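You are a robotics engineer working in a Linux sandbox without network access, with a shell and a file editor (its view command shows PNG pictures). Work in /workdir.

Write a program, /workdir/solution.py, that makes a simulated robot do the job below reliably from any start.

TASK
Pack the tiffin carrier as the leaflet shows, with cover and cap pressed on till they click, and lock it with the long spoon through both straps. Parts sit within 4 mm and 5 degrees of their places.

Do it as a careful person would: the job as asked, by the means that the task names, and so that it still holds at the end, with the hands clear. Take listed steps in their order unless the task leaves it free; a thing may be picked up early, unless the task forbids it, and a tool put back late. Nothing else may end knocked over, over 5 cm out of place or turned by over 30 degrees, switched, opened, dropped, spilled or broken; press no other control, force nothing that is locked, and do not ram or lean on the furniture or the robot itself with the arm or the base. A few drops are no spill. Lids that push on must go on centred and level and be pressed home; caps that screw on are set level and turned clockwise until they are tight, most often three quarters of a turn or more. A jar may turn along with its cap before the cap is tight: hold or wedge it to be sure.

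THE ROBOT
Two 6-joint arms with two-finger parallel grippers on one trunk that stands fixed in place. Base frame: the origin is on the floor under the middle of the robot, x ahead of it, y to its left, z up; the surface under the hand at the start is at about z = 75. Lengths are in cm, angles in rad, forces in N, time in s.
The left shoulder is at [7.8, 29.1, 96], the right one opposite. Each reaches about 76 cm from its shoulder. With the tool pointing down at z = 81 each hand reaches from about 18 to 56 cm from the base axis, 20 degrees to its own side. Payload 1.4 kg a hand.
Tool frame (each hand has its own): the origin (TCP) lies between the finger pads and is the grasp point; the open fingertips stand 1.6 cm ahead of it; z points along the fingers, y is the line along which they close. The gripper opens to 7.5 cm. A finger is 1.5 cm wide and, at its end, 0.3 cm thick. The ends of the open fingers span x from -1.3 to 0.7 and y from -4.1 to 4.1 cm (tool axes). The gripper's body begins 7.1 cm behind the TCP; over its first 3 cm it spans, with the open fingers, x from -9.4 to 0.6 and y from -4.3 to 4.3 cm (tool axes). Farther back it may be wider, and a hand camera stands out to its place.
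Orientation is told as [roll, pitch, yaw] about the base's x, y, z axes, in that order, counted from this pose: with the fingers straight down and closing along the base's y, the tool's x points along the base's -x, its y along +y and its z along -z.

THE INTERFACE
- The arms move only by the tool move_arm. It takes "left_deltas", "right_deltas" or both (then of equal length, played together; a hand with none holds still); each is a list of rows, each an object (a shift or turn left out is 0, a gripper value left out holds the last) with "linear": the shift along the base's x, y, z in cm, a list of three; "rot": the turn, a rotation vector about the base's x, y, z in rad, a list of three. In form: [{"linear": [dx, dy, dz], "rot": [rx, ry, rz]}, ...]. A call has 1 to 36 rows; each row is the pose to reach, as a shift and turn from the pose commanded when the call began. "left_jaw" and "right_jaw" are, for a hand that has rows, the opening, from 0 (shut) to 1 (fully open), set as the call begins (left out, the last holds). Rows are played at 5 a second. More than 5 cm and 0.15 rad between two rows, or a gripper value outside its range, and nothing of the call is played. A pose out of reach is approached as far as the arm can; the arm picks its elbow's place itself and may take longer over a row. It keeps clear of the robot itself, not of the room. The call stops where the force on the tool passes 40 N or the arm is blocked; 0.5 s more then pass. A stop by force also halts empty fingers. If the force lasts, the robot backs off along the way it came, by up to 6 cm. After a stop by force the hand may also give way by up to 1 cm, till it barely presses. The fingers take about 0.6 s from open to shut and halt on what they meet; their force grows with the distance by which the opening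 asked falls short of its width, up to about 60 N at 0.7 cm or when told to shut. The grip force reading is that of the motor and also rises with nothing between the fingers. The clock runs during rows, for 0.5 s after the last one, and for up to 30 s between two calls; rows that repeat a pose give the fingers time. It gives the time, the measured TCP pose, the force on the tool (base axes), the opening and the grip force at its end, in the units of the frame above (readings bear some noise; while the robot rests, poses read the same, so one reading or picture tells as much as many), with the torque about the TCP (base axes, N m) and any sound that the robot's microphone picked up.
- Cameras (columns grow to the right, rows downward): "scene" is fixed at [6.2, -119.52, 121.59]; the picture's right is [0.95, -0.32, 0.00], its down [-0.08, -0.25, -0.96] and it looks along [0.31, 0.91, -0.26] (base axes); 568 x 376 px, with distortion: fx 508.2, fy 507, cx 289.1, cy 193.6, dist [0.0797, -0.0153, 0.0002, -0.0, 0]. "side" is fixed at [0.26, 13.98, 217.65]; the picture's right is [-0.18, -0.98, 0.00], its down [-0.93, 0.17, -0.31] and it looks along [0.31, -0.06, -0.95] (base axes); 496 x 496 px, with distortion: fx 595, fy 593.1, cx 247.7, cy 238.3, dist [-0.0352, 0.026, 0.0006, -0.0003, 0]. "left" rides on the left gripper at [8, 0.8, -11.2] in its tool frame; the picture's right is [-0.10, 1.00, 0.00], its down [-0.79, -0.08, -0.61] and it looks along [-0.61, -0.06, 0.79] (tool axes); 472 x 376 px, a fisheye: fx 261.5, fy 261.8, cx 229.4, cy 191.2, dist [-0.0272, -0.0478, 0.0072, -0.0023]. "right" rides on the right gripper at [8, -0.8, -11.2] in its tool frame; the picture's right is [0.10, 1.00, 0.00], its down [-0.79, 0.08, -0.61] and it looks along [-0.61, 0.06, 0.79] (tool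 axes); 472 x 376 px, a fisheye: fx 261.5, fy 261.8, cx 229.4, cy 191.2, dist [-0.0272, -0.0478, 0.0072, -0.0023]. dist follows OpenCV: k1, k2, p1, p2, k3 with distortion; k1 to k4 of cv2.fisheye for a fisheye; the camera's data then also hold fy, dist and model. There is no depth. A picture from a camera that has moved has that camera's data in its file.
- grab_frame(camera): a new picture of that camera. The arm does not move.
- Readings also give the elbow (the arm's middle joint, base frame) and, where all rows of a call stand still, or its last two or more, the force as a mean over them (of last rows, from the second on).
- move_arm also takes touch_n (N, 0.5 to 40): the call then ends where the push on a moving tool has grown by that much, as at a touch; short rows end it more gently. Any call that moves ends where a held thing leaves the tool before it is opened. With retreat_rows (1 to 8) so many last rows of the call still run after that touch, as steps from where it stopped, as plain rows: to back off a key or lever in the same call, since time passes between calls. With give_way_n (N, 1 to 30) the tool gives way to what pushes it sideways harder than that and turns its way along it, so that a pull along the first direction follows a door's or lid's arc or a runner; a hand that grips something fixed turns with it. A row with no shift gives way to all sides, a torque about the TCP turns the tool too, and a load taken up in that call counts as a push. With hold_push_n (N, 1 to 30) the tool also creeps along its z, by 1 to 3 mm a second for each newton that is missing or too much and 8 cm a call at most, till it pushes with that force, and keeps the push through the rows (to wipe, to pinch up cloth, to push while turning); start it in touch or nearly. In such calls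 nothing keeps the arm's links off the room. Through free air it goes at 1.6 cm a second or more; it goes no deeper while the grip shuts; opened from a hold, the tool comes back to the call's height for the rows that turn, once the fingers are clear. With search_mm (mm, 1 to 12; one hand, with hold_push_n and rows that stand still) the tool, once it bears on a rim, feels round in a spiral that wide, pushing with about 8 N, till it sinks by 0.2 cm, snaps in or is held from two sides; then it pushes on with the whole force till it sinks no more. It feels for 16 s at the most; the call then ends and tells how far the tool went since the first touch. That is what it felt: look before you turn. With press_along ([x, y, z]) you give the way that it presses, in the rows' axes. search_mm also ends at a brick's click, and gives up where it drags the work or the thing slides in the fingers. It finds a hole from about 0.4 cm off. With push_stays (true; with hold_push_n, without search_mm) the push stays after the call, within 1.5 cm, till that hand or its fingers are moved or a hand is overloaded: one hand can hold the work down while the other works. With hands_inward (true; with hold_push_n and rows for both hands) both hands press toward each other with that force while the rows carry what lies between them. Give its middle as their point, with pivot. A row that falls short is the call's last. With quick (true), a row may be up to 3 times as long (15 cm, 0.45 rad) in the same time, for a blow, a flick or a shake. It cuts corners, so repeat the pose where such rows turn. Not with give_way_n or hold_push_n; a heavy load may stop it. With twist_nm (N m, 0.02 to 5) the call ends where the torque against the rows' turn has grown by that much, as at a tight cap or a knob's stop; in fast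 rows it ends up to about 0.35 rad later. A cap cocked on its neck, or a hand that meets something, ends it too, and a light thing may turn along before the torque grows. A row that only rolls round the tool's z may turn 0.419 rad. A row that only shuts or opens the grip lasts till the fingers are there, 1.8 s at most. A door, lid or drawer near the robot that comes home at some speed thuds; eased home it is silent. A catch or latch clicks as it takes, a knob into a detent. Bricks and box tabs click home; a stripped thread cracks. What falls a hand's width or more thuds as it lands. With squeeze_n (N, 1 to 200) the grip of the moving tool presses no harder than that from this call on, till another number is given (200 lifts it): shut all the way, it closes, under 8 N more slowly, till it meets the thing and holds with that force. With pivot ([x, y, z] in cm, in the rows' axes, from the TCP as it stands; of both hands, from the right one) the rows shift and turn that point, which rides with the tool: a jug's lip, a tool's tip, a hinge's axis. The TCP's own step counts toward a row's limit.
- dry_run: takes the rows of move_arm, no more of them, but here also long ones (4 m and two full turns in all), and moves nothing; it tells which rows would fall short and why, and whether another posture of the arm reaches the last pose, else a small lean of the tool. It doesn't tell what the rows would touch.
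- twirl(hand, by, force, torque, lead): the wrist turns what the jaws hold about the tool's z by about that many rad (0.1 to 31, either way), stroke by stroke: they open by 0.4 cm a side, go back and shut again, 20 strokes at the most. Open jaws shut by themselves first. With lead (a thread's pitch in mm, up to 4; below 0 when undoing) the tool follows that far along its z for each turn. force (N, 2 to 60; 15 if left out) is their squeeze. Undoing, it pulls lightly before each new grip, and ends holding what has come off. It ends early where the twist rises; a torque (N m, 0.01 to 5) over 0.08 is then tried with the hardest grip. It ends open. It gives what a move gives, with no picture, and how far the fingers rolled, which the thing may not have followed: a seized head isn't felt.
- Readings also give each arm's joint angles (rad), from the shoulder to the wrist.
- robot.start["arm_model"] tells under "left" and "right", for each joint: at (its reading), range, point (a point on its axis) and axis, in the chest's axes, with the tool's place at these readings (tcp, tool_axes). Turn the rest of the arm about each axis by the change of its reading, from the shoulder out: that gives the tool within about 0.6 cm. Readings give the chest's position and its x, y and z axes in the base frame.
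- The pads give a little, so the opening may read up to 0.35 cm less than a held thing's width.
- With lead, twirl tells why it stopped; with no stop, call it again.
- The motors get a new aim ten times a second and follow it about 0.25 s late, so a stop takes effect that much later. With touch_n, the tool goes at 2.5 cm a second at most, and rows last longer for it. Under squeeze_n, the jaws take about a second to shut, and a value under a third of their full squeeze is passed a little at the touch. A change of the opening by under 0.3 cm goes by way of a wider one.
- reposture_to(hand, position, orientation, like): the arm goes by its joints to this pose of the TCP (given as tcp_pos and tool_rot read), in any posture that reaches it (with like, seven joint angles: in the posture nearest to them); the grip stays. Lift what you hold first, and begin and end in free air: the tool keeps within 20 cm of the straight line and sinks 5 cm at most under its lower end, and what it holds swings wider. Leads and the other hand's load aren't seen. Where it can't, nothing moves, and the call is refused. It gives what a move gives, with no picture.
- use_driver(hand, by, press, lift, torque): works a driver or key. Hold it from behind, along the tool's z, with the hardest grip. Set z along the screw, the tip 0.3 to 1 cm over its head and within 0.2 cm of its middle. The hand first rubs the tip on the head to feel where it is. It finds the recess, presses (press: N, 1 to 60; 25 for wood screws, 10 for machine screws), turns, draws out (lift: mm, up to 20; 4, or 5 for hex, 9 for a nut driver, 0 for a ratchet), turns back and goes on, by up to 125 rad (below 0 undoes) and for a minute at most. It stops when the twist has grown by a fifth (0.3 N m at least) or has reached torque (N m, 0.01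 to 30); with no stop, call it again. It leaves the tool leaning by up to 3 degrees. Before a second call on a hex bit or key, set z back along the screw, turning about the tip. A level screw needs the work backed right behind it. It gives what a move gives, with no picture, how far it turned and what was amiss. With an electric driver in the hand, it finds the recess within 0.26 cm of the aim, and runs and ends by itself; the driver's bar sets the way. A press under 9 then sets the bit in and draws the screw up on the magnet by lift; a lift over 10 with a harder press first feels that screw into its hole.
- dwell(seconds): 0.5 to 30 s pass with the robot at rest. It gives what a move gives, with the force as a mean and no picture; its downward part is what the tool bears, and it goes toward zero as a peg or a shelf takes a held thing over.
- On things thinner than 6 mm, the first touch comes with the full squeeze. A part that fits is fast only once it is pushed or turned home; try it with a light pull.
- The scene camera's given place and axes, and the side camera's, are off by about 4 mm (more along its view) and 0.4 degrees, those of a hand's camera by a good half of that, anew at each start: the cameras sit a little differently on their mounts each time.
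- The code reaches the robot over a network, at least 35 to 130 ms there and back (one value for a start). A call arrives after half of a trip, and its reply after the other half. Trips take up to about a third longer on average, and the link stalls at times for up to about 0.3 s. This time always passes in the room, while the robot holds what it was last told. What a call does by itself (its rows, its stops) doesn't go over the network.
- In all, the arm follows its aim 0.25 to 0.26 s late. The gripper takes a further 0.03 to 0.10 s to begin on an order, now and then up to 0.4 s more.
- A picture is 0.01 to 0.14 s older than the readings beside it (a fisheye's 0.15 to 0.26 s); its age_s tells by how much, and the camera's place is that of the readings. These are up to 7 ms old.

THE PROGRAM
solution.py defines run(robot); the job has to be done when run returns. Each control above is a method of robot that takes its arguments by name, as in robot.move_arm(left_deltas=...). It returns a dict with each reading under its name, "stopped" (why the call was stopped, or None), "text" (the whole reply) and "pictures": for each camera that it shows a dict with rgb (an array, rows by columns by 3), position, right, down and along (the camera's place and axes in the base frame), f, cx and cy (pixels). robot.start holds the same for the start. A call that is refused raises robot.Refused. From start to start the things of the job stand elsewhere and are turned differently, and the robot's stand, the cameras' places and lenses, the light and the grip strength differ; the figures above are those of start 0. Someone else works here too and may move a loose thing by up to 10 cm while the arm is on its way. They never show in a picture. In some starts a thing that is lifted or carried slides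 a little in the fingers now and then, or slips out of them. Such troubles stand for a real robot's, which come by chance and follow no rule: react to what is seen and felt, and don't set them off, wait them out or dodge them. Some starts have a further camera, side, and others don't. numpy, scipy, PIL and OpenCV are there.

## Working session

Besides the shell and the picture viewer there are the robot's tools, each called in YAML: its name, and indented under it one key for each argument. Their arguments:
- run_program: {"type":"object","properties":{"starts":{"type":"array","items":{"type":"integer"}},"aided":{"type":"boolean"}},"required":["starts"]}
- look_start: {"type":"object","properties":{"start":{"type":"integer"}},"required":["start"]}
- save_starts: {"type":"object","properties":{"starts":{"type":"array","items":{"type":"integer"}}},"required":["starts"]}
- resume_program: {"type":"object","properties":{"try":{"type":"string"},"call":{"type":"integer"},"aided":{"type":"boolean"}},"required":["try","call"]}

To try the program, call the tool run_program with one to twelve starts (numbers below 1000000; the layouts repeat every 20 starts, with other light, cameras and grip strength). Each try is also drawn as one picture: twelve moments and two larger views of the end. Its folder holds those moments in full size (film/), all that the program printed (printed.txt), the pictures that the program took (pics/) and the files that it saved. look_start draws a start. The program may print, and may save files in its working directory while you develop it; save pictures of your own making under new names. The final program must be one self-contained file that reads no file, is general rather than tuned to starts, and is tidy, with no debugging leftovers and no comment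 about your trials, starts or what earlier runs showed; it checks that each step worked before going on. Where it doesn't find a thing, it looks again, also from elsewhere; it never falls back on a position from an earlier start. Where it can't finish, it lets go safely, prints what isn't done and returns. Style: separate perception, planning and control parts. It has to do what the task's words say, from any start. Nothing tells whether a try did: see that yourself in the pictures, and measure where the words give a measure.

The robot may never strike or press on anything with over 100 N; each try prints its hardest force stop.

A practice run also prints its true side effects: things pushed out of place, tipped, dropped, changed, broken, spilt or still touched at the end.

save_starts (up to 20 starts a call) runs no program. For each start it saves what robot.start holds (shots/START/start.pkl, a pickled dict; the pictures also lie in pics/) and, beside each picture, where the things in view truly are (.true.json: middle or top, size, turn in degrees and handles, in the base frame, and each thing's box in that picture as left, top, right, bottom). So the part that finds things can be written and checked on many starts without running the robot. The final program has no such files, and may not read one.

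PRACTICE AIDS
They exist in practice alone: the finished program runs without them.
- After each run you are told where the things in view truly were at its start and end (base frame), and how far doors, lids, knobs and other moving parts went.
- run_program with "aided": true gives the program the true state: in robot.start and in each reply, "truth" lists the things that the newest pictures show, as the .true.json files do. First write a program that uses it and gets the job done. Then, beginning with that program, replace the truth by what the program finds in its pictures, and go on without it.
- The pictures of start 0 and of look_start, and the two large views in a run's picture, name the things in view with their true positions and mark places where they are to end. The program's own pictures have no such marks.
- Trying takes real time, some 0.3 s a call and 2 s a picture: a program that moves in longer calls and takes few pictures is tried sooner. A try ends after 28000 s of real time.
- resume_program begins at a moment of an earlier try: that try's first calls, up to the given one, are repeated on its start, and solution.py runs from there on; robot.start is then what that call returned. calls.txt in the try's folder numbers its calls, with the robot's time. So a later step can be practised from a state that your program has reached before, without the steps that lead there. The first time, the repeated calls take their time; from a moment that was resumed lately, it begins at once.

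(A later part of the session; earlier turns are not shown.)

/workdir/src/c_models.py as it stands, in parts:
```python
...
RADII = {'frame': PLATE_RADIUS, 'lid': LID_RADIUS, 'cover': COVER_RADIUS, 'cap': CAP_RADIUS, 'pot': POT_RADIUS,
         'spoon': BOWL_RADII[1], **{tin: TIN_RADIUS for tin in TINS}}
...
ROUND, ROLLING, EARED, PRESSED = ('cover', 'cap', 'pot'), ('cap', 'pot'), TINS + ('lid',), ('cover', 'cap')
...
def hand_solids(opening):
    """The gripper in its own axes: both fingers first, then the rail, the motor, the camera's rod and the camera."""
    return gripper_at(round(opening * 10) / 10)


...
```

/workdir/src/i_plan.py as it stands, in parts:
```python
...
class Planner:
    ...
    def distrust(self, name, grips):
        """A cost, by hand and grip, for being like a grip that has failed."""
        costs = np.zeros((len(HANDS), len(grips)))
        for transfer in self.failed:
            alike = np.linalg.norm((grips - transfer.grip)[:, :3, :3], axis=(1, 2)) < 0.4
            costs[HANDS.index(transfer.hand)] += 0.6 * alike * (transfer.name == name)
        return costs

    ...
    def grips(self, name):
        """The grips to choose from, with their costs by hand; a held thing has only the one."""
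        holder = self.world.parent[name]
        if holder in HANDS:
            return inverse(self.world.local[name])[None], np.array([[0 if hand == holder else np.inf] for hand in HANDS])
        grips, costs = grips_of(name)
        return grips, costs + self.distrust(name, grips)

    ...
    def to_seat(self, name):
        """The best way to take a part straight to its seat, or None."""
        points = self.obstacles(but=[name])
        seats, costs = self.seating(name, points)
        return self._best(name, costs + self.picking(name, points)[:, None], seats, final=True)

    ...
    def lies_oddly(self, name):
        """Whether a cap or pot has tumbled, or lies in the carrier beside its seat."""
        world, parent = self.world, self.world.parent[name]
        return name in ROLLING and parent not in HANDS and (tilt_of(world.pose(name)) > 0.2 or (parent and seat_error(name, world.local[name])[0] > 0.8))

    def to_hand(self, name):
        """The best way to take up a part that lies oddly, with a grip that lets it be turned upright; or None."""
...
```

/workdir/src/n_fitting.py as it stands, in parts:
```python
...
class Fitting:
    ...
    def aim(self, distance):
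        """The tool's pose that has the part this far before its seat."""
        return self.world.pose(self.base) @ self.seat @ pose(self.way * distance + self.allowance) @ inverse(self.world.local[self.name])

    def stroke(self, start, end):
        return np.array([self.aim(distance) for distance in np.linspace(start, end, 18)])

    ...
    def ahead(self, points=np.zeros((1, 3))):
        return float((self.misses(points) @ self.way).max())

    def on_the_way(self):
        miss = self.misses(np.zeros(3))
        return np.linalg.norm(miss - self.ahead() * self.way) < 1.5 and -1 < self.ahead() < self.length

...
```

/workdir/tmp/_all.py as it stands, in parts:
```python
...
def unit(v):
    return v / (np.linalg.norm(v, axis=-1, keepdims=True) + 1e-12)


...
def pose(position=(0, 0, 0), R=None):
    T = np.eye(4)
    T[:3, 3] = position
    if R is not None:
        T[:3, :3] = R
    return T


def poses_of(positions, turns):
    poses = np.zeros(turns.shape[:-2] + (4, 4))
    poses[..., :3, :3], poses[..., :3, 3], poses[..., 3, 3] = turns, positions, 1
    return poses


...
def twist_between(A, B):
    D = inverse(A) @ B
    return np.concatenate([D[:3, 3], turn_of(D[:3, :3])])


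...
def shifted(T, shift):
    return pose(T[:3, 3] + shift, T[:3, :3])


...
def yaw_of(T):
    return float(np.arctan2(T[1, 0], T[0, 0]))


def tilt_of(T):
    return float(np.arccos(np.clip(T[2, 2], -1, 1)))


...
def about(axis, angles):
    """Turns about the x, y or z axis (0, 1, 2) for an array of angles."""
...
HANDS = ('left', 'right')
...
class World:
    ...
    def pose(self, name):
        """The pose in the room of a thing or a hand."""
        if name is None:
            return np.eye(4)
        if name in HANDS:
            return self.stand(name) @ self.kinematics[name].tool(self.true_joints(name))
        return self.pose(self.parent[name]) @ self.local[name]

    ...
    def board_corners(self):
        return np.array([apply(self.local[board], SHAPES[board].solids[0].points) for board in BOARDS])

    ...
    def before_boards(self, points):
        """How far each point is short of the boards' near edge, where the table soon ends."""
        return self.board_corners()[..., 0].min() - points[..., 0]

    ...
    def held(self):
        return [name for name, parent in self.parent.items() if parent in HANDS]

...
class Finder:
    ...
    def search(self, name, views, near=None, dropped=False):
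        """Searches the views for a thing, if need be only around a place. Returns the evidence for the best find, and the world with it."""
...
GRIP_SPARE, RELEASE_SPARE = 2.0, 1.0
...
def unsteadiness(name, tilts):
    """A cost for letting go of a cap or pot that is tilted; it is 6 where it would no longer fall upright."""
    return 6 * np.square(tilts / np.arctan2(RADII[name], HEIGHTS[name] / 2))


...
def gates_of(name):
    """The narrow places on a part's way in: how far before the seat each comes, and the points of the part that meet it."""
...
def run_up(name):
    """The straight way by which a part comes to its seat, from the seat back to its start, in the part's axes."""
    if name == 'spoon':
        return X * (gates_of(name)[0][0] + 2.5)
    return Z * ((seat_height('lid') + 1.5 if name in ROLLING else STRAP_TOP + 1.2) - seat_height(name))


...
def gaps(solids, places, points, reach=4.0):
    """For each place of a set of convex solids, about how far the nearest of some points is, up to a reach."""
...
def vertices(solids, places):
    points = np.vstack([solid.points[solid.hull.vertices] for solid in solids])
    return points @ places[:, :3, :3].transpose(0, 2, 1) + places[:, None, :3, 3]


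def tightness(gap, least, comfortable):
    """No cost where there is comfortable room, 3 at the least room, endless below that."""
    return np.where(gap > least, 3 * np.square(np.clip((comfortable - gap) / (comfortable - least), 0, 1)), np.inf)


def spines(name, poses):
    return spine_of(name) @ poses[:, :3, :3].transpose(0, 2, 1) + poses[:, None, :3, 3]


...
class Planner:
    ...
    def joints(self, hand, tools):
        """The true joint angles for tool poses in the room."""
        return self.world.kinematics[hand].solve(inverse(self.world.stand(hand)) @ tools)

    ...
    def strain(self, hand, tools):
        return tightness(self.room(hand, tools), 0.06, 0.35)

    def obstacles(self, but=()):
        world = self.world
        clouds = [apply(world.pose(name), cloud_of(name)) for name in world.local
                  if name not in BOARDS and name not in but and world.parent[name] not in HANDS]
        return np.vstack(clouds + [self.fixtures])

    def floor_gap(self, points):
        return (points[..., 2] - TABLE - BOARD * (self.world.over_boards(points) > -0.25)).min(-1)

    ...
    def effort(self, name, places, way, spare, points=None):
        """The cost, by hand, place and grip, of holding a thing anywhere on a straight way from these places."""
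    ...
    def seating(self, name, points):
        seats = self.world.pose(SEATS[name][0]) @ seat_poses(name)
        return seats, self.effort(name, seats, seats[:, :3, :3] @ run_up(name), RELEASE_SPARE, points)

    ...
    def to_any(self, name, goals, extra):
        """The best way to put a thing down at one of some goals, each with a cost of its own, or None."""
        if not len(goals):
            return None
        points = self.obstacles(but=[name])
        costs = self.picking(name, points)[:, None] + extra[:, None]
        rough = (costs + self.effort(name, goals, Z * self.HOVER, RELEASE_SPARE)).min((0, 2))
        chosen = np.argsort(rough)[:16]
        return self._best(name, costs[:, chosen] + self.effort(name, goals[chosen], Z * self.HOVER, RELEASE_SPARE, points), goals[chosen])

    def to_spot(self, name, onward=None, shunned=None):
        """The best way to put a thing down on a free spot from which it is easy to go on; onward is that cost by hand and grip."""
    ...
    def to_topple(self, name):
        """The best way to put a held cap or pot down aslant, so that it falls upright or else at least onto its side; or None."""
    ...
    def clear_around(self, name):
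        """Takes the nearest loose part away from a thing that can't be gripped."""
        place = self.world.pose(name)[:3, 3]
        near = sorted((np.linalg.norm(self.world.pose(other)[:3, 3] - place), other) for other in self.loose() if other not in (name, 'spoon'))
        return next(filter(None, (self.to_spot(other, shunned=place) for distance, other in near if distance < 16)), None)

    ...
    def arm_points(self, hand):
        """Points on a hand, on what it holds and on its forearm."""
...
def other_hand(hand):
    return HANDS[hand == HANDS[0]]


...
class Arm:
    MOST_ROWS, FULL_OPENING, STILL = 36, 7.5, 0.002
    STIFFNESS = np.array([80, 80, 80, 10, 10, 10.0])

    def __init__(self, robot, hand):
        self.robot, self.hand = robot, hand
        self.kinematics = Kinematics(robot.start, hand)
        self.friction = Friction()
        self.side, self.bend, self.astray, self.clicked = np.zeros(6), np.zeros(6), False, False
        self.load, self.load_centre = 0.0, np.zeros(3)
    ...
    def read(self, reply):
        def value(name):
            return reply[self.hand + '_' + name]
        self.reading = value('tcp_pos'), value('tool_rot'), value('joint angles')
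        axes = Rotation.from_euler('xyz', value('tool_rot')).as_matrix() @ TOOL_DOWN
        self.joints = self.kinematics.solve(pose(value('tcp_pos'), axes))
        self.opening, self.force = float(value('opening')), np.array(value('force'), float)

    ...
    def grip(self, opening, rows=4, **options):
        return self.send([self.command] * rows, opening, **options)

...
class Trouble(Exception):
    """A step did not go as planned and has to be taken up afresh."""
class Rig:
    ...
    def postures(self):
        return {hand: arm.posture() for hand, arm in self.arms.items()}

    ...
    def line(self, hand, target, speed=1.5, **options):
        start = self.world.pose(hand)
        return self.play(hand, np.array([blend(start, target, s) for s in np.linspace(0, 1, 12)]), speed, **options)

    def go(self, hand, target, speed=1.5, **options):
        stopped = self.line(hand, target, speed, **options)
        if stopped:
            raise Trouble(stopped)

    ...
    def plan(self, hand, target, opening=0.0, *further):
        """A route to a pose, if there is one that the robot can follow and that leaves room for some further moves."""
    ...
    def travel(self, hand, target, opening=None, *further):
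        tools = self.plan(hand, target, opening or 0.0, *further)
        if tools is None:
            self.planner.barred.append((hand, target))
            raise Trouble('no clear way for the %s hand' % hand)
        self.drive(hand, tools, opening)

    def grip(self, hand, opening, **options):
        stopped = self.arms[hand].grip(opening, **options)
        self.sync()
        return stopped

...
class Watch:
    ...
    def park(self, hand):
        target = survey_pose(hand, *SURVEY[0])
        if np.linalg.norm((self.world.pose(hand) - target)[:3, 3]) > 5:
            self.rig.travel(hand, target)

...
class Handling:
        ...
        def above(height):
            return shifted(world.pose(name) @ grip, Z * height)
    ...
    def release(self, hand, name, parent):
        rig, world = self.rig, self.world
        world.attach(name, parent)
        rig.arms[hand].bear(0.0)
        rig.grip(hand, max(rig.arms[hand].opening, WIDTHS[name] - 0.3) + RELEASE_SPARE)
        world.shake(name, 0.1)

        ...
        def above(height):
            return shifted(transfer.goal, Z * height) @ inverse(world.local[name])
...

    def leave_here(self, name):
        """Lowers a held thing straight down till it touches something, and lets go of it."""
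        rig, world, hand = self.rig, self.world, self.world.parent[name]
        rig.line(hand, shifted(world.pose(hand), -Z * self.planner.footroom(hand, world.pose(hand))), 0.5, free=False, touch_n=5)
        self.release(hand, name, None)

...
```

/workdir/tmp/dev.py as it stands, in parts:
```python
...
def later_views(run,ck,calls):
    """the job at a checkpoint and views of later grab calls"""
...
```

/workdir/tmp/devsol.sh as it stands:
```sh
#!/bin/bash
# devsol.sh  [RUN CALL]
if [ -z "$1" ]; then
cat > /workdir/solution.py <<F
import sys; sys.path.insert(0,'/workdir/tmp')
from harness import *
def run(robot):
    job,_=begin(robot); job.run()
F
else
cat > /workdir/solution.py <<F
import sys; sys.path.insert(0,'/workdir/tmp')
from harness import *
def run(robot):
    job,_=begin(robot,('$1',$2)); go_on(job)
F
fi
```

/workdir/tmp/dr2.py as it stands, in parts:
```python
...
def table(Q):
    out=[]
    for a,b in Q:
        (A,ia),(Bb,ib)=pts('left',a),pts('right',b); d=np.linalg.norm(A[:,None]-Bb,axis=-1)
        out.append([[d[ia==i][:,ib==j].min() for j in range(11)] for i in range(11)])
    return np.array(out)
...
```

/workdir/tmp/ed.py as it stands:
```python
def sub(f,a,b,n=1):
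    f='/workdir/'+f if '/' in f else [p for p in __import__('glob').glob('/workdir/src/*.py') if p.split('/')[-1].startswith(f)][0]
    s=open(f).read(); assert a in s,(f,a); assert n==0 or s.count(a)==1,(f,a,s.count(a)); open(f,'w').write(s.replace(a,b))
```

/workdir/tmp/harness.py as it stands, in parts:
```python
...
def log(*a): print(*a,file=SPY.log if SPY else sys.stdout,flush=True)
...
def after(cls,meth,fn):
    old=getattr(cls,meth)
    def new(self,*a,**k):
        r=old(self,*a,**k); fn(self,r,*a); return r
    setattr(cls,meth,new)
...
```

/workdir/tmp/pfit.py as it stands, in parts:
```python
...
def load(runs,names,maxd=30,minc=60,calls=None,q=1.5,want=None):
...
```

```bash
cd /workdir; cat tmp/dev.py; echo ------; cat tmp/s3.py; echo ------; cat tmp/w4.py; echo -----; cat tmp/s6.py; ls runs/031_start40 | head
```

```text
import sys,glob,pickle,json,time,os
_src=''.join(open(f).read() for f in sorted(glob.glob('/workdir/src/*.py')))
open('/workdir/tmp/_all.py','w').write(_src)
exec(compile(_src,'/workdir/tmp/_all.py','exec'))
np.set_printoptions(precision=2,suppress=True,linewidth=170)
NAMES={'carrier frame':'frame','dal tin':'dal','rice tin':'rice','bread tin':'bread','carrier lid':'lid','dal cover':'cover','pot cap':'cap','pickle pot':'pot','locking spoon':'spoon','first tiffin board':'board1','second tiffin board':'board2'}
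def true_poses(things):
    out={}
    for t in things:
        n=NAMES.get(t['name'])
        if n is None: continue
        c=np.array(t['centre'],float)
        if n.startswith('board'): c[2]=75
        elif n=='spoon': c[2]=76.95
        else: c[2]-=t['size'][2]/2
        out[n]=(upright(c,np.radians(t['yaw'])),t.get('tilt',0))
    return out
def truth_of(start):
    th=[]
    for f in glob.glob(f'/workdir/shots/{start%20}/pics/*.true.json'): th+=json.load(open(f))['things']
    d=true_poses(th)
    if start%20==9: d['board1']=(upright([50.8,11,75],-np.pi/2),0)
    return d
def draw(pic,fits,k=3,crop=False,flip=True,size=None):
    im=cv2.resize(np.clip(pic.raw*1.15,0,255).astype(np.uint8),None,fx=k,fy=k,interpolation=cv2.INTER_CUBIC); A=[]
    for f in fits:
        if f is None: continue
        px=pic.project(apply(f.relative,f.scan.edges.points)); A.append(px)
        for p,h in zip(px,f.hits):
            cv2.circle(im,tuple(int(v) for v in np.rint(((p+.5)*k-.5)*8)),8 if k<5 else 10,(0,255,0) if h>0.5 else (255,0,0),-1,cv2.LINE_AA,3)
    if crop and A:
        A=np.vstack(A); c=(A.min(0)+A.max(0))/2; h=(A.max(0)-A.min(0)).max()/2+8
        lo=np.maximum(((c-h)*k).astype(int),0); hi=((c+h)*k).astype(int); im=im[lo[1]:hi[1],lo[0]:hi[0]]
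    if size: s=size/max(im.shape[:2]); im=cv2.resize(im,None,fx=s,fy=s,interpolation=cv2.INTER_AREA)
    return im[::-1,::-1].copy() if flip and pic.fisheye else im
def grid(ims,n,path='/workdir/tmp/a.jpg'):
    ims=list(ims)
    h=max(i.shape[0] for i in ims); w=max(i.shape[1] for i in ims)
    ims=[np.pad(i,((0,h-i.shape[0]),(0,w-i.shape[1]),(0,0))) for i in ims]
    while len(ims)%n: ims.append(np.zeros_like(ims[0]))
    cv2.imwrite(path,np.vstack([np.hstack(ims[i:i+n]) for i in range(0,len(ims),n)])[:,:,::-1],[cv2.IMWRITE_JPEG_QUALITY,92])
def label(im,t):
    im=np.ascontiguousarray(im); cv2.putText(im,t,(4,16),0,0.5,(0,0,0),3); cv2.putText(im,t,(4,16),0,0.5,(255,255,0),1); return im
def read_tool(r,h): return pose(r[h+'_tcp_pos'],Rotation.from_euler('xyz',r[h+'_tool_rot']).as_matrix()@TOOL_DOWN)
def survey_data(st,run='01[01]'):
    S,log=pickle.load(open(glob.glob(f'/workdir/runs/{run}_start{st}/log.pkl')[0],'rb'))
    K={h:Kinematics(S,h) for h in HANDS}
    mounts={h:inverse(read_tool(S,h))@Picture(h,S['pictures'][h]).given for h in HANDS}
    views=[]
    for h,p,q,side,op,oq in log:
        pic=Picture(h,p); o='left' if h=='right' else 'right'
        qq=K[h].solve(pic.given@inverse(mounts[h]))
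        v=View(pic,{h:Posture(qq,side,op),o:Posture(oq,np.zeros(6),7.5)}); v.q=q; views.append(v)
    return World(K,mounts,views[0].postures),views
def load_pic(path):
    d=json.load(open(path[:-4]+'.json')); d['rgb']=cv2.imread(path)[:,:,::-1]; return Picture(path[:-4].split('_')[-1],d)
def run_views(run,count=10):
    """fresh world and survey views of a harness run"""
    import harness
    job,_=pickle.load(open(sorted(glob.glob(f'/workdir/runs/{run}/ck/*.pkl'))[0],'rb')); K,mounts=job.world.kinematics,job.world.mounts
    po={h:Posture(K[h].solve(survey_pose(h,*SURVEY[0])),np.zeros(6),7.5) for h in HANDS}; views=[]
    for f in [f for f in sorted(glob.glob(f'/workdir/runs/{run}/pics/*.png')) if '/000_' not in f][:count]:
        pic=load_pic(f); h=pic.camera; q=K[h].solve(pic.given@inverse(mounts[h]))
        po=dict(po); po[h]=Posture(q,np.sign(q-po[h].joints),7.5); views.append(View(pic,po))
    return World(K,mounts,views[0].postures),views
def pic_path(run,call):
    grabs=[int(l.split()[0]) for l in open(f'/workdir/runs/{run}/calls.txt') if 'grab_frame' in l]
    fs=[f for f in sorted(glob.glob(f'/workdir/runs/{run}/pics/*.png')) if '/000_' not in f]
    return fs[len(fs)-len(grabs)+grabs.index(call)]
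def later_views(run,ck,calls):
    """the job at a checkpoint and views of later grab calls"""
    import harness
    job,_=pickle.load(open(f'/workdir/runs/{run}/ck/%03d.pkl'%ck,'rb')); W=job.world; K,mounts=W.kinematics,W.mounts; views=[]
    for n in W.held(): W.lower(n,3.0)
    lines={int(l.split()[0]):l for l in open(f'/workdir/runs/{run}/calls.log') if l.split() and l.split()[0].isdigit() and l.split()[1]=='move'}
    last={h:W.postures[h].joints for h in HANDS}
    for c in calls:
        pic=load_pic(pic_path(run,c)); h=pic.camera; q=K[h].solve(pic.given@inverse(mounts[h]))
        po={k:Posture(K[k].solve(survey_pose(k,*SURVEY[0])),np.zeros(6),7.5) for k in HANDS}
        op=float(re.findall(r'\] ([\d.]+) ',lines[max(k for k in lines if k<c)])[-1])
        po[h]=Posture(q,np.sign(q-last[h]),op); last[h]=q; views.append(View(pic,po))
    return job,views
------
from dev import *
from multiprocessing import Pool
_t=Finder._test; EV=[]
def test(self,trial,name,*a):
    e=_t(self,trial,name,*a); EV.append((e,trial.pose(name)[:3,3])); return e
Finder._test=test
def one(st):
    W,views=survey_data(st); tr=truth_of(st); F=Finder(W); s='%d'%st; t=time.time()
    for n in SEARCH_ORDER:
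        EV.clear(); ok=F.find(n,views)
        if not ok: s+=' %s MISSING'%n; continue
        p=W.pose(n)[:3,3]; ri=[e for e,q in EV if np.linalg.norm(q-p)>3]
        s+=' %s %.1f'%(n[:3],max(e for e,q in EV))+('(%.1f)'%max(ri) if ri and max(ri)>0.1 and n not in BOARDS else '')
    if 'board2' in W.local and W.local['board1'][1,3]<W.local['board2'][1,3]: tr['board1'],tr['board2']=tr['board2'],tr['board1']
    s+=' %.0fs'%(time.time()-t)
    for n in W.local:
        T=W.pose(n); d=(T-tr[n][0])[:3,3]; dy=0 if n in ROUND else wrap(yaw_of(T)-yaw_of(tr[n][0]),2*np.pi if n=='spoon' else np.pi); dt=np.degrees(tilt_of(T))-tr[n][1]
        if np.linalg.norm(d)>0.8 or abs(dy)>0.06 or abs(dt)>3: s+='\n    BAD %s %s yaw %.2f tilt %.0f/%.0f'%(n,d,dy,np.degrees(tilt_of(T)),tr[n][1])
    print(s,flush=True); return W
if __name__=='__main__':
  sts=[int(a) for a in sys.argv[1:]] or range(20,40)
  with Pool(2) as p: R=p.map(one,sts,1)
  if len(sts)==20: pickle.dump(dict(zip(sts,R)),open('worlds.pkl','wb'))
------
from dev import *
import harness
tot=[]; ims=[]
for run in sys.argv[1:]:
  for f in sorted(glob.glob(f'/workdir/runs/{run}/ck/*.pkl')):
    job,ex=pickle.load(open(f,'rb')); W=job.world; P=job.planner; P.barred=[]; P.failed=[]
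    if len(W.local)<11: continue
    if 't' in ex:
        t0=ex['t']; name=t0.name; t=P.toward_seat(name) if name!='frame' else t0
        if t is None: print(f,'no transfer'); continue
        target=(t.goal@pose(run_up(name)) if t.final else shifted(t.goal,1.5*Z))@inverse(W.local[name]); op=W.postures[t.hand].opening
    else:
        todo=[n for n in ORDER if W.parent[n] is None]
        if not todo: continue
        if W.held(): t=P.toward_seat(W.held()[0]); print(f[14:],"retry",t and (lambda r:r is not None and len(r))(P.route(t.hand,(t.goal@pose(run_up(t.name)) if t.final else shifted(t.goal,1.5*Z))@inverse(W.local[t.name]),3.1))); continue
        t=P.toward_seat(todo[0])
        if t is None: continue
        name=t.name; target=shifted(W.pose(name)@t.grip,Z*6); op=WIDTHS[name]+2
    tt=time.time(); r=P.route(t.hand,target,op); tt=time.time()-tt; tot.append(tt)
    if r is None: print(f[14:],name,'NONE'); continue
    around=P.obstacles(),P.arm_points(other_hand(t.hand)); g=P.clearance(t.hand,r,op,*around)
    print(f[14:],name,'held' if 't' in ex else '    ','%.1fs'%tt,len(r),'gap %.1f'%g[4:-4].min(initial=9),'z',np.round(r[np.linspace(0,len(r)-1,12).astype(int),2,3]).astype(int))
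    im=np.full((260,330,3),255,np.uint8)
    for p in around[0]: cv2.circle(im,(int(165-p[1]*2.6),int(190-p[0]*2.6)),0,(120,120,120)); cv2.circle(im,(int(165-p[1]*2.6),int(255-(p[2]-75)*2.6)),0,(120,120,120))
    for p in r[:,:3,3]: cv2.circle(im,(int(165-p[1]*2.6),int(190-p[0]*2.6)),1,(255,0,0)); cv2.circle(im,(int(165-p[1]*2.6),int(255-(p[2]-75)*2.6)),1,(0,0,255))
    ims.append(label(im,name+(' held' if 't' in ex else '')))
print(np.mean(tot),np.max(tot)); grid(ims[:16],4)
-----
from harness import *
ims=[]
for run,ck,calls,name in [('027_start25',310,(320,323),'cap'),('027_start25',310,(323,327,332),'cap'),('027_start30',378,(388,391),'cap'),('027_start30',400,(406,409),'cap'),('025_start24',194,(200,202,204),'pot')][int(sys.argv[1]):int(sys.argv[2])]:
    job,views=later_views(run,ck,calls); W=job.world; F=Finder(W); t=time.time()
    _t=F._test
    def test(trial,name,top,view,rel,vs):
        trial.assume(view.postures); p=trial.camera(view.hand)@rel
        e=_t(trial,name,top,view,rel,vs); q=trial.pose(name)
        if e>0 and os.environ.get('V'): print('   ',views.index(view),p[:3,3],p[:3,2],'->',q[:3,3],q[:3,2],'%.2f'%e)
        return e
    F._test=test
    ok=F.find(name,views,W.pose(name)[:3,3],True); P=W.pose(name)
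    print(run,ok,apply(P,Z*HEIGHTS[name]/2),P[:3,2],'frame',W.pose('frame')[:3,3],'%.1fs'%(time.time()-t))
    for v in views[:3]:
        W.assume(v.postures); f=W.fit(v,name)
        if f: ims.append(label(draw(v.picture,[f],6,True,size=300),'%.2f %.2f'%(f.share(),f.likeness)))
grid(ims,5)
calls.txt
film
film.png
printed.txt
solution.py
```

```bash
cd /workdir/tmp; export OMP_NUM_THREADS=1 OPENBLAS_NUM_THREADS=1; cat ../runs/031_start40/printed.txt | head; time python s3.py 2>&1 | cut -c1-220
```

```text
time_s: 892.4
left_tcp_pos: [38.6, 15.15, 106.12]
left_tool_rot: [-0.056, -0.684, -1.239]
left_force: [-0.3, -0.4, -1.7]
left_ft_torque: [0.01, 0.02, 0.04]
left_opening: 5.08
left_grasp_force: 0.1
left_joint angles: [0.246, 0.117, 0.0, 1.433, 1.222, 0.977, -0.899]
left_elbow: [10.89, 28.8, 122.19]
right_tcp_pos: [30.75, 3.84, 88.97]
21 boa 2.9 boa 2.1 lid 1.8 cap 1.8 dal 2.4 ric 2.9 bre 1.9 cov 4.5 pot 3.0 fra 3.8 spo 2.4 27s
20 boa 3.1 boa 2.8 lid 2.4 cap 2.5 dal 2.2 ric 3.0 bre 1.1 cov 2.7 pot 1.8 fra 3.9 spo 2.9 29s
    BAD pot [ 0.37 -0.17 -0.03] yaw 0.00 tilt 5/0
22 boa 3.3 boa 2.9 lid 3.2 cap 2.0 dal 2.4 ric 3.2 bre 1.3 cov 4.1 pot 1.7(0.2) fra 3.9(0.4) spo 3.3 27s
23 boa 2.9 boa 2.3 lid 2.2 cap 2.4 dal 2.8 ric 3.1 bre 1.0 cov 3.3 pot 0.9 fra 4.4(0.1) spo 3.4(0.2) 29s
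24 boa 3.1 boa 2.4 lid 1.2 cap 3.3 dal 2.3 ric 2.6 bre 1.3 cov 4.4 pot 0.8 fra 4.0 spo 2.6 31s
25 boa 3.5 boa 3.3 lid 2.3 cap 1.8 dal 2.8 ric 3.6 bre 2.1 cov 4.6 pot 1.5 fra 3.6(0.2) spo 2.8(1.0) 31s
26 boa 2.4 boa 2.5 lid 1.1 cap 1.4 dal 2.0 ric 2.3 bre 1.1 cov 2.9 pot 1.2 fra 3.6(0.2) spo 2.4 29s
    BAD cap [0.08 0.07 0.05] yaw 0.00 tilt 12/17
27 boa 3.5 boa 1.7 lid 1.6 cap 4.1 dal 2.1 ric 2.8 bre 2.0 cov 2.9 pot 1.9 fra 3.6 spo 1.8 28s
28 boa 3.3 boa 2.4 lid 1.6 cap 3.4 dal 3.2 ric 2.9 bre 2.4 cov 4.2 pot 3.6(0.2) fra 4.2 spo 1.9 25s
29 boa 3.2 boa 1.8 lid 1.7 cap 2.9 dal 2.7 ric 3.2 bre 2.6 cov 3.2 pot 2.6 fra 3.9 spo 1.3 26s
30 boa 2.4 boa 2.3 lid 1.4 cap 3.4 dal 3.2 ric 2.4 bre 2.4 cov 4.0 pot 2.3 fra 3.6 spo 1.9 27s
31 boa 3.1 boa 1.2 lid 2.6 cap 1.7 dal 1.6 ric 2.5 bre 0.6 cov 4.0 pot 1.8 fra 3.7 spo 3.3(0.8) 29s
32 boa 3.4 boa 2.9 lid 2.5 cap 1.9 dal 2.4 ric 3.0 bre 1.5 cov 3.8 pot 1.7 fra 3.5 spo 2.3 28s
33 boa 2.8 boa 2.0 lid 1.1 cap 3.4 dal 2.5 ric 3.1 bre 1.4 cov 4.2 pot 1.8 fra 3.5(0.1) spo 2.4 32s
34 boa 3.3 boa 2.0 lid 1.5 cap 3.1 dal 2.3 ric 3.0 bre 2.2 cov 4.9 pot 3.0 fra 3.8 spo 2.0 29s
35 boa 3.0 boa 2.8 lid 1.6 cap 3.8 dal 3.0 ric 3.1 bre 2.9 cov 4.4 pot 2.6 fra 4.2(0.3) spo 2.0 26s
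    BAD pot [-0.04 -0.01 -0.  ] yaw 0.00 tilt 3/0
36 boa 2.8 boa 2.8 lid 2.2 cap 2.0 dal 2.6 ric 2.6 bre 2.2 cov 4.2 pot 1.8 fra 3.9 spo 1.9(0.9) 26s
37 boa 3.1 boa 1.9 lid 2.8 cap 3.1 dal 2.1 ric 2.8 bre 1.1 cov 4.0 pot 2.5 fra 4.2 spo 2.7 26s
38 boa 3.4 boa 2.7 lid 1.6 cap 3.1 dal 2.5 ric 2.9 bre 2.0 cov 2.6 pot 4.1 fra 3.9(0.5) spo 2.2 27s
39 boa 3.0 boa 2.3 lid 2.5(0.2) cap 1.7 dal 1.6 ric 1.4 bre 0.7 cov 3.6(0.1) pot 2.3 fra 3.7 spo 3.0 32s
real	4m49.502s
user	9m14.392s
sys	0m2.849s
```

```bash
cd /workdir; grep -n "TROUBLE\|== find\|\[ck" runs/030_start42/calls.log | head -30; echo; grep -n "TROUBLE\|== find\|\[ck\|== pick\|== down" runs/030_start51/calls.log | sed -n 18,50p
```

```text
12:== find spoon True (array([ 54.96, -21.38,  77.18]), array([-0., -0.,  1.]))
13:[ck 21]
26:[ck 32]
35:[ck 40]
41:!! TROUBLE the frame is not where it was
42:[ck 45]
51:== find frame True (array([57.87,  0.02, 74.98]), array([0., 0., 1.]))
69:[ck 72]
78:!! TROUBLE the frame is not where it was
79:[ck 80]
89:== find frame True (array([ 39.88, -11.25,  75.77]), array([-0., -0.,  1.]))
104:[ck 104]
109:!! TROUBLE the carrier is not where it was
110:[ck 108]
116:== find frame False 
117:== find frame False 
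118:!! TROUBLE the frame was not found
119:[ck 114]
124:== find frame False 
125:== find frame False 
126:!! TROUBLE the frame was not found
127:[ck 119]
132:== find frame False 
133:== find frame False 
134:!! TROUBLE the frame was not found
135:[ck 124]
140:== find frame False 
141:== find frame False 
142:!! TROUBLE the frame was not found
143:[ck 129]

182:== pick rice left 0.7 final
200:[ck 177]
268:[ck 228]
269:== pick bread left 0.3 final
283:[ck 241]
315:[ck 265]
316:== pick pot left 1.5 final
330:!! TROUBLE stopped in row 11 (left hand): the held thing left the tool; the commanded pose is now the measured one
331:[ck 279]
340:== find pot True (array([31.35, 23.58, 75.8 ]), array([-0.,  0.,  1.]))
342:== pick pot left 1.5 final
356:[ck 302]
392:[ck 329]
393:== pick cap left -0.1 ('odd', 2.0, 4.2, array([-0.,  0., -1.]))
404:[ck 339]
406:!! TROUBLE stopped in row 15 (left hand): the held thing left the tool; the commanded pose is now the measured one
407:[ck 341]
416:== find cap True (array([50.13, 42.97, 74.92]), array([0., 0., 1.]))
418:== pick cap left 5.6 final
434:[ck 366]
542:!! TROUBLE the cap does not go in
543:[ck 447]
655:!! TROUBLE the cap does not go in
656:[ck 533]
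775:!! TROUBLE the cap does not go in
776:[ck 624]
```

```bash
cd /workdir; sed -n 36,52p runs/030_start42/calls.log | cut -c1-200; sed -n 76,90p runs/030_start42/calls.log | cut -c1-200; sed -n 404,418p runs/030_start51/calls.log | cut -c1-200; grep -i "frame" runs/030_start42/printed.txt | head -5; cat tmp/w1.py
```

```text
== pick frame right 7.6 [39.52  5.23 75.  ]
42 move r 15 {'right_jaw': 0.30666666666666664} [49.59, 6.9, 94.96] [-1.9, -2.7, 0.1] 2.37  
43 look r  frame 0.87/197/4 board1 0.97/95/1 cap 0.96/62/1 dal 0.80/265/2 bread 0.68/245/4 pot 0.89/41/0
44 move r 6  [49.24, 7.1, 93.33] [0.9, 0.4, 0.3] 2.37  
45 look r  frame* 0.42/228/4 board1 0.97/96/1 cap 0.73/51/1 dal 0.75/272/2 bread 0.70/232/4 pot 0.91/41/0
!! TROUBLE the frame is not where it was
[ck 45]
46 move l 4 {'left_jaw': 1.0} [24.18, 46.32, 103.13] [0.5, -1.4, -0.2] 7.51  
47 move r 4 {'right_jaw': 0.316} [49.21, 7.11, 93.3] [0.2, -0.3, 0.4] 2.37  
48 move r 5  [49.03, 7.2, 93.64] [1.0, 0.1, 0.7] 2.37  
50 move r 28  [23.91, -46.29, 103.43] [1.2, 0.3, 0.8] 2.37  
52 move l 24  [46.23, 7.86, 97.62] [-1.3, 0.2, -0.3] 7.51  
53 look l  board2 0.98/88/2 lid 0.93/156/4 rice 0.86/274/7 cover 0.98/81/1 spoon 0.94/101/0
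55 move l 23  [47.56, -0.12, 92.85] [-1.3, 1.6, -0.5] 7.51  
56 look l  board1 0.96/56/2 board2 0.90/27/0 cap 0.92/25/0 dal 0.84/134/0 pot 0.91/41/0 spoon 0.91/49/2
== find frame True (array([57.87,  0.02, 74.98]), array([0., 0., 1.]))
56 look l  frame 0.66/257/1 board1 0.96/56/1 board2 0.91/27/0 cap 0.89/26/0 dal 0.84/134/0 pot 0.91/41/0 spoon 0.91/49/1
79 move r 12  [36.82, 11.12, 95.2] [0.2, -1.2, -0.5] 1.29  
80 look r  frame* 0.46/179/3 board1 0.90/84/1 cap 0.96/68/1 dal 0.82/289/3 bread 0.74/275/4 pot 0.96/85/0
!! TROUBLE the frame is not where it was
[ck 80]
81 move l 4 {'left_jaw': 1.0} [23.56, 45.9, 102.92] [1.2, 0.4, 0.4] 7.51  
82 move r 4 {'right_jaw': 0.2} [36.77, 11.17, 95.45] [0.8, 0.6, -0.7] 1.48  
84 move r 19  [44.35, -22.25, 99.92] [0.7, 0.3, 1.1] 1.48  
85 move r 19  [23.69, -46.33, 103.39] [0.9, 0.1, 0.2] 1.48  
87 move l 20  [36.34, 26.97, 97.86] [1.3, 0.5, 0.6] 7.51  
88 move l 20  [31.48, 4.86, 92.43] [0.1, 0.7, -0.1] 7.51  
89 look l  board1 0.74/65/0 board2 0.97/76/3 lid 0.95/209/0 cap 0.82/70/0 dal 0.79/276/6 rice 0.87/274/4 cover 0.96/52/0 pot 0.86/32/0 spoon 0.89/131/1
91 move l 30  [37.54, 8.2, 94.48] [0.2, 0.0, -0.1] 7.51  
92 look l  board2 0.94/66/1 lid 0.87/168/1 rice 0.86/239/2 cover 0.95/36/0 spoon 0.92/91/0
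== find frame True (array([ 39.88, -11.25,  75.77]), array([-0., -0.,  1.]))
92 look l  frame 0.64/229/1 board2 0.91/44/2 lid 0.85/104/0 rice 0.86/220/2 cover 0.97/67/1 spoon 0.93/90/0
[ck 339]
341 move l 19  [49.37, 34.29, 86.76] [0.8, 0.3, 0.2] 0.0 [-0.17  0.84  1.09  1.26  1.62  1.02] ['stopped in row 15 (left hand): the held thing left the tool; the commanded pose is now the measured one
!! TROUBLE stopped in row 15 (left hand): the held thing left the tool; the commanded pose is now the measured one
[ck 341]
342 repo l 0 {'hand': 'left', 'position': [49.37, 34.29, 86.76], 'orientation': [0.057, -0.021, 1.187], 'like': [-0.168, 0.838, 0.0, 1.086, 1.257, 1.618, 1.021]} [49.36, 34.29, 86.76] [1.1, -0.5, 0.5]
343 move l 4 {'left_jaw': 0.0} [49.36, 34.28, 86.76] [-0.5, -0.1, -0.4] 0.0  
344 move l 4 {'left_jaw': 0.2} [49.36, 34.27, 86.76] [-0.2, 0.5, -0.6] 1.51  
345 move r 4 {'right_jaw': 0.2} [23.62, -47.56, 103.94] [-0.4, 0.0, 0.2] 1.49  
347 move l 28  [46.38, 33.09, 88.25] [-1.9, 0.4, 0.0] 1.51  
348 look l  board2 0.94/45/1
350 move l 26  [48.43, 34.22, 88.8] [-1.2, 0.0, -0.3] 1.51  
351 look l  board1 0.97/75/0 board2 0.95/52/4 dal 0.72/136/1 rice 0.87/123/3 bread 0.83/168/3 pot 0.94/44/0 frame 0.92/225/3 spoon 0.92/59/1
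== find cap True (array([50.13, 42.97, 74.92]), array([0., 0., 1.]))
351 look l  cap 0.93/69/3 board1 0.97/75/1 board2 0.95/52/2 dal 0.74/135/1 rice 0.86/123/2 bread 0.84/169/2 pot 0.95/44/0 frame 0.92/226/2 spoon 0.93/59/1
== pick cap left 5.6 final
Taking it up again: the frame is not where it was
Taking it up again: the frame is not where it was
Taking it up again: the frame was not found
Taking it up again: the frame was not found
Taking it up again: the frame was not found
from dev import *
import harness
run=sys.argv[1]
for n in sys.argv[2:]:
    h,data,fits,poses,C,things,po=pickle.load(open(f'/workdir/runs/{run}/dbg/%03d.pkl'%int(n),'rb'))
    print(n,'tool z',poses[h][:3,2],'y',poses[h][:3,1],poses[h][:3,3],'cam',C[:3,3])
    for t in things:
        if t['name'] in ('pot cap','pickle pot','carrier frame','bread tin'): print('   ',t['name'],t['centre'],t.get('tilt'),t['yaw'], poses[NAMES[t['name']]][:3,3])
```

```bash
cd /workdir/tmp; export OMP_NUM_THREADS=1 OPENBLAS_NUM_THREADS=1; cat > s7.py <<'E'
from harness import *
ims=[]
for run,ck,calls,name in [('030_start42',45,(53,56),'frame'),('030_start42',80,(89,92),'frame'),('030_start42',80,(53,56,89,92),'frame'),('030_start51',341,(348,351),'cap'),('027_start25',310,(320,323),'cap'),('027_start30',378,(388,391),'cap'),('027_start30',400,(406,409),'cap'),('025_start24',194,(200,202,204),'pot')]:
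    job,views=later_views(run,ck,calls); W=job.world; F=Finder(W); t=time.time()
    for near in (W.pose(name)[:3,3],None):
        ev,found=F.search(name,views,near,True)
        if found is None: print(run,'none'); continue
        P=found.pose(name); print(run,'near' if near is not None else 'all ','%.2f'%ev,P[:3,3],P[:3,2],'was',W.pose(name)[:3,3],'%.1fs'%(time.time()-t))
h,data,fits,poses,C,things,po=pickle.load(open('/workdir/runs/030_start42/dbg/056.pkl','rb'))
print([(t['name'],t['centre']) for t in things])
E
python s7.py
```

```text
030_start42 near 0.29 [57.91  0.01 75.  ] [0. 0. 1.] was [54.54  4.07 75.01] 3.2s
030_start42 all  0.29 [57.91  0.01 75.  ] [0. 0. 1.] was [54.54  4.07 75.01] 6.2s
030_start42 near 0.31 [35.79 15.71 75.01] [-0.   -0.01  1.  ] was [39.34  5.28 75.46] 2.7s
030_start42 all  0.31 [35.79 15.71 75.01] [-0.   -0.01  1.  ] was [39.34  5.28 75.46] 5.4s
030_start42 near 0.40 [ 39.86 -11.77  74.76] [ 0.01 -0.01  1.  ] was [39.34  5.28 75.46] 6.0s
030_start42 all  0.23 [ 40.53 -15.4   74.82] [ 0.01 -0.    1.  ] was [39.34  5.28 75.46] 12.1s
030_start51 near 1.51 [50.03 43.13 75.12] [-0.09  0.2  -0.98] was [49.38 34.56 75.  ] 2.7s
030_start51 all  1.51 [50.03 43.13 75.12] [-0.09  0.2  -0.98] was [49.38 34.56 75.  ] 6.3s
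027_start25 near 1.06 [37.4  -6.12 85.94] [ 0.15 -0.95 -0.28] was [37.03 -3.18 75.  ] 3.5s
027_start25 all  1.06 [37.4  -6.12 85.94] [ 0.15 -0.95 -0.28] was [37.03 -3.18 75.  ] 7.8s
027_start30 near 0.80 [ 41.68 -14.94  86.  ] [ 0.03 -0.4   0.91] was [ 41.81 -13.41  75.  ] 3.7s
027_start30 all  0.80 [ 41.68 -14.94  86.  ] [ 0.03 -0.4   0.91] was [ 41.81 -13.41  75.  ] 8.4s
027_start30 near 1.00 [ 43.58 -13.45  86.13] [ 0.65 -0.69 -0.32] was [ 41.63 -15.06  86.04] 3.7s
027_start30 all  1.00 [ 43.58 -13.45  86.13] [ 0.65 -0.69 -0.32] was [ 41.63 -15.06  86.04] 8.4s
025_start24 near 1.20 [60.7  15.4  76.51] [-0.97 -0.25 -0.  ] was [53.33 30.69 75.  ] 3.4s
025_start24 all  1.20 [60.7  15.4  76.51] [-0.97 -0.25 -0.  ] was [53.33 30.69 75.  ] 7.7s
[('carrier frame', [48.0, 5.4, 82.6]), ('dal tin', [41.9, 23.4, 77.8]), ('rice tin', [39.6, -10.8, 77.8]), ('bread tin', [40.2, 48.0, 77.8]), ('pickle pot', [57.5, 52.3, 76.3]), ('carrier lid', [46.1, -33.7, 77.8]), ('locking spoon', [54.9, -21.3, 76.9]), ('dal cover', [47.8, -18.8, 76.5]), ('pot cap', [45.8, 35.1, 76.3]), ('tumbler', [63.0, 19.5, 79.6]), ('holder cap', [35.5, -48.4, 76.4]), ('second tiffin board', [49.1, -23.9, 76.0]), ('bread crumb', [71.0, 5.0, 75.2]), ('toothpick holder', [37.9, -46.1, 76.4]), ('curry plate', [39.6, -61.7, 76.4]), ('leaflet', [75.5, -21.5, 88.3])]
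```

```bash
cd /workdir/tmp; cat > e.py <<'E'
from ed import sub
# 1. lookout berth
sub('i_','''        solids = hand_solids(opening)
        unrolled = tools @ pose(-4.4 * X) @ poses_of(0, about(2, -self.joints(hand, tools)[:, 5])) @ pose(4.4 * X)
        room = [gaps(shape, places, near, 4.0 + berth) - berth for shape, places in ((solids, tools), ([self.WRIST], unrolled))
                for near, berth in ((points, 0), (other_arm, self.BERTH))] + [self.floor_gap(vertices(solids, tools))]
''','''        room = [self.hand_gap(hand, tools, opening, points, 4.0), self.hand_gap(hand, tools, opening, other_arm, 4.0 + self.BERTH) - self.BERTH,
                self.floor_gap(vertices(hand_solids(opening), tools))]
''')
sub('i_','''    def clearance(self, hand,''','''    def hand_gap(self, hand, tools, opening, points, reach):
        """How near some points are to a hand and its wrist, at each pose."""
        unrolled = tools @ pose(-4.4 * X) @ poses_of(0, about(2, -self.joints(hand, tools)[:, 5])) @ pose(4.4 * X)
        return np.minimum(gaps(hand_solids(opening), tools, points, reach), gaps([self.WRIST], unrolled, points, reach))

    def clearance(self, hand,''')
sub('i_','''taken=(), across=0 * X, shunned=np.zeros((0, 3))):
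        """Tool poses from which the camera sees a point clear of the fingers: from different sides, apart from where some views
        were taken, and if possible across a direction."""''','''taken=(), across=0 * X, shunned=None):
        """Tool poses from which the camera sees a point clear of the fingers: from different sides, apart from where some views
        were taken, if possible across a direction, and well away from some points."""''')
sub('i_','''        tools, chosen = np.array(tools), []
        around = self.obstacles(), np.vstack([self.arm_points(other_hand(hand)), shunned])
        costs = costs + self.strain(hand, tools) + tightness(self.clearance(hand, tools, world.postures[hand].opening, *around), 1.5, 4)
''','''        tools, chosen, opening = np.array(tools), [], world.postures[hand].opening
        room = self.clearance(hand, tools, opening, self.obstacles(), self.arm_points(other_hand(hand)))
        costs = costs + self.strain(hand, tools) + tightness(room, 1.5, 4)
        if shunned is not None:
            costs += tightness(self.hand_gap(hand, tools, opening, shunned, 10.0), 4.5, 10)
''')
sub('n_','''                route = self.rig.plan(other, tool, 0.0, (self.hand, self.stroke(self.ahead(), -1.5)))
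''','''                swerved = pose(2.0 * unit((tool - self.aim(0))[:3, 3])) @ self.stroke(self.ahead(), -1.5)
                route = self.rig.plan(other, tool, 0.0, (self.hand, swerved))
''')
# 2. parking
sub('n_','''        if not self.on_the_way():
            rig.travel(''','''        if not self.on_the_way():
            self.watch.park(other_hand(self.hand))
            rig.travel(''')
sub('o_','''        rig.travel(hand, above(1.5))
''','''        self.watch.park(other_hand(hand))
        rig.travel(hand, above(1.5))
''')
# 3. letting go over the table
sub('o_','''        """Lowers a held thing straight down till it touches something, and lets go of it."""
        rig, world, hand = self.rig, self.world, self.world.parent[name]
''','''        """Brings a held thing over the table, lowers it till it touches something, and lets go of it."""
        rig, world, hand = self.rig, self.world, self.world.parent[name]
        short = world.before_boards(spines(name, world.pose(name)[None])).max()
        if short > 0:
            rig.go(hand, shifted(world.pose(hand), X * short), 0.5, touch_n=10)
''')
sub('i_','''        return seats, self.effort(name, seats, seats[:, :3, :3] @ run_up(name), RELEASE_SPARE, points)
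''','''        costs = self.effort(name, seats, seats[:, :3, :3] @ run_up(name), RELEASE_SPARE, points)
        return seats, costs + self.overhang(seats @ pose(-run_up(name) if name == 'spoon' else 0 * Z))[:, None]
''')
E
grep -n "def aim" -A3 ../src/n_fitting.py; python - <<'E'
import sys; sys.path.insert(0,'/workdir/tmp')
from dev import *
print(run_up('spoon'), gates_of('spoon'))
import harness
for run in ['030_start49','030_start43','030_start44','030_start46','030_start47','030_start48','030_start53','030_start54','030_start41']:
    fs=sorted(glob.glob(f'/workdir/runs/{run}/ck/*.pkl'))
    if not fs: continue
    job,_=pickle.load(open(fs[-1],'rb')); W=job.world
    if W.parent['spoon']!='frame': print(run,'-'); continue
    S=W.pose('spoon'); st=S@pose(run_up('spoon'))
    print(run,W.pose('frame')[:3,3],'%.2f'%yaw_of(S),st[:3,3],'short %.1f'%W.before_boards(st[:3,3]), 'edge %.1f'%W.board_corners()[...,0].min())
E
```

```text
18:    def aim(self, distance):
19-        """The tool's pose that has the part this far before its seat."""
20-        return self.world.pose(self.base) @ self.seat @ pose(self.way * distance + self.allowance) @ inverse(self.world.local[self.name])
21-
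[15.74  0.    0.  ] [(13.239999999999998, array([[-8.95, -0.  , -0.  ]])), (1.989999999999999, array([[-8.95, -0.  , -0.  ]]))]
030_start49 -
030_start43 [42.33  2.99 75.03] -1.54 [ 42.68 -14.29  88.74] short -18.2 edge 24.4
030_start44 [35.57 -5.27 74.99] -1.99 [ 28.41 -20.83  88.78] short 0.8 edge 29.2
030_start46 [30.65  1.15 75.08] -0.79 [ 42.76 -11.01  88.69] short -18.2 edge 24.5
030_start47 [ 35.68 -11.3   75.07] -1.17 [ 42.28 -27.1   88.62] short -12.9 edge 29.4
030_start48 [35.84 -9.75 75.01] -0.77 [ 48.2  -21.46  88.73] short -14.8 edge 33.4
030_start53 [35.13 -3.92 75.03] -0.65 [ 48.71 -14.49  88.71] short -19.5 edge 29.2
030_start54 [36.51 -7.09 75.05] -1.18 [ 42.85 -22.9   88.6 ] short -14.5 edge 28.3
030_start41 [36.82 -3.61 75.04] -1.18 [ 43.58 -19.13  88.48] short -9.1 edge 34.5
```

```bash
cd /workdir/tmp; python - <<'E'
s=open('e.py').read()
s=s.replace("self.overhang(seats @ pose(-run_up(name) if name == 'spoon' else 0 * Z))[:, None]","self.overhang((seats @ pose(run_up(name)))[:, :3, 3])[:, None]")
s+='''
sub('i_',"np.clip(world.before_boards(load.mean(1)), 0, 6)","self.overhang(load.mean(1))")
sub('i_',"""    def crowding(self""",\'\'\'    def overhang(self, points):
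        """A cost for holding a thing where it would fall off the table."""
        return np.clip(self.world.before_boards(points), 0, 6)

    def crowding(self\'\'\')
sub('i_',"""                easiest = np.minimum(easiest, (costs.ravel()[best] + np.maximum(*(self.strain(hand, end) for end in ends))).min(1))
""","""                starts = (stations[:, None] @ seats[seat] @ pose(run_up(name)))[..., :3, 3]
                strains = np.maximum(*(self.strain(hand, end) for end in ends))
                easiest = np.minimum(easiest, (costs.ravel()[best] + strains + self.overhang(starts)).min(1))
""")
# 4. final descent
sub('o_',"""        rig.go(hand, above(-0.45 if odd or name == 'spoon' else 0), 0.5, free=not odd and name != 'spoon')
        rig.grip(hand, 0)
""","""        self.sink(hand, above(0), 0.35 if name == 'spoon' else 0.1 * (name == 'cap'), free=not odd and name != 'spoon')
        rig.grip(hand, 0)
""")
sub('o_',"""    def pick(self""",\'\'\'    def sink(self, hand, tool, beyond, free):
        """Lowers the open fingers to a pose, aiming some way beyond it, and further if they stay short of it."""
        for further in (0, 0.2, 0.4):
            self.rig.go(hand, shifted(tool, -Z * (beyond + further)), 0.5, free=free and not further)
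            short = (self.world.pose(hand) - tool)[2, 3]
            if short < 0.12:
                break
        if short > 0.5:
            raise Trouble('the fingers are held up')

    def pick(self\'\'\')
# 5. a grip that keeps failing
sub('i_',"""        if self.lies_oddly(name):
            return self.to_hand(name)
        direct = self.to_seat(name)
""","""        if self.lies_oddly(name):
            return self.to_hand(name)
        direct = None if self.held_amiss(name) else self.to_seat(name)
""")
sub('i_',"""    def joints(self, hand, tools):""",\'\'\'    def held_amiss(self, name):
        """Whether a thing is in a grip that has failed more than once."""
        holder = self.world.parent[name]
        return holder in HANDS and self.distrust(name, self.grips(name)[0])[HANDS.index(holder), 0] > 1

    def joints(self, hand, tools):\'\'\')
sub('o_',"""        self.release(hand, name, None)
        self.put_down.add(name)
""","""        if self.planner.held_amiss(name):
            self.watch.lost.add(name)
        self.release(hand, name, None)
        self.put_down.add(name)
""")
sub('tmp/harness.py',"_ti=Trouble","after(Watch,'locate',lambda F,r,n:log('== locate',n,r,F.world.pose(n)[:3,3],F.world.pose(n)[:3,2]))\\nafter(Finder,'search',lambda F,r,n,*a:log('   search',n,'%.2f'%r[0],r[1] and (r[1].pose(n)[:3,3],r[1].pose(n)[:3,2])) if len(F.world.local)==11 else None)\\nafter(Handling,'sink',lambda J,r,h,t,*a:log('   sunk',twist_between(t,J.world.pose(h))))\\n_ti=Trouble")
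'''
open('e.py','w').write(s)
E
python e.py; sed -n '/def toward_seat/,/def clear_around/p' ../src/i_plan.py
```

```text
    def toward_seat(self, name):
        """The next transfer for a part: to its seat, or else to a spot from which that is easier."""
        for other in set(self.world.held()) - {name}:
            return self.to_spot(other)
        if self.lies_oddly(name):
            return self.to_hand(name)
        direct = None if self.held_amiss(name) else self.to_seat(name)
        if direct and (self.world.parent[name] is not None or direct.cost < (12 if name == 'spoon' else 4)):
            return direct
        relay = self.to_spot(name, self.seating(name, self.obstacles(but=[name]))[1].min(1))
        if relay and (direct is None or relay.cost + 2 < direct.cost):
            return relay
        return direct or (self.to_topple(name) if name in ROLLING and name in self.world.held() else self.clear_around(name))

    def clear_around(self, name):
```

```bash
cd /workdir/tmp; cat > e.py <<'E'
from ed import sub
sub('i_',"""        direct = None if self.held_amiss(name) else self.to_seat(name)
        if direct and (self.world.parent[name] is not None or direct.cost < (12 if name == 'spoon' else 4)):
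            return direct
        relay = self.to_spot(name, self.seating(name, self.obstacles(but=[name]))[1].min(1))
        if relay and (direct is None or relay.cost + 2 < direct.cost):
            return relay
        return direct or (self.to_topple(name) if name in ROLLING and name in self.world.held() else self.clear_around(name))
""","""        direct = None if self.held_amiss(name) else self.to_seat(name)
        if direct and (self.world.parent[name] is not None or direct.cost < (12 if name == 'spoon' else 4)):
            return direct
        if name in self.world.held():
            return self.to_spot(name) or (self.to_topple(name) if name in ROLLING else None)
        relay = self.to_spot(name, self.seating(name, self.obstacles(but=[name]))[1].min(1))
        if relay and (direct is None or relay.cost + 2 < direct.cost):
            return relay
        return direct or self.clear_around(name)
""")
sub('o_',"""        if self.planner.held_amiss(name):
""","""        if name in ROLLING and unsteadiness(name, tilt_of(transfer.goal)) > 4.5:
            self.swivel(hand, name)
        if self.planner.held_amiss(name):
""")
sub('o_',"""    def leave_here(self""",'''    def swivel(self, hand, name):
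        """Drags a lightly held part's lowest edge over the table, so that the part turns toward upright between the fingers."""
        place = self.world.pose(name)
        way = -unit(place[:3, 2] * (1, 1, 0)) * RADII[name] * (tilt_of(place) - 0.6)
        self.rig.line(hand, shifted(self.world.pose(hand), way - 0.6 * Z), 0.25, free=False, squeeze_n=4)

    def leave_here(self''')
sub('o_',"""RELEASE_SPARE)
        world.shake""","""RELEASE_SPARE, squeeze_n=Arm.FULL_SQUEEZE)
        world.shake""")
sub('k_',"MOST_ROWS, FULL_OPENING, STILL = 36, 7.5, 0.002","MOST_ROWS, FULL_OPENING, FULL_SQUEEZE, STILL = 36, 7.5, 200, 0.002")
E
python e.py; ./devsol.sh 030_start51 341; python -c "import harness"
```

```text
(no output)
```

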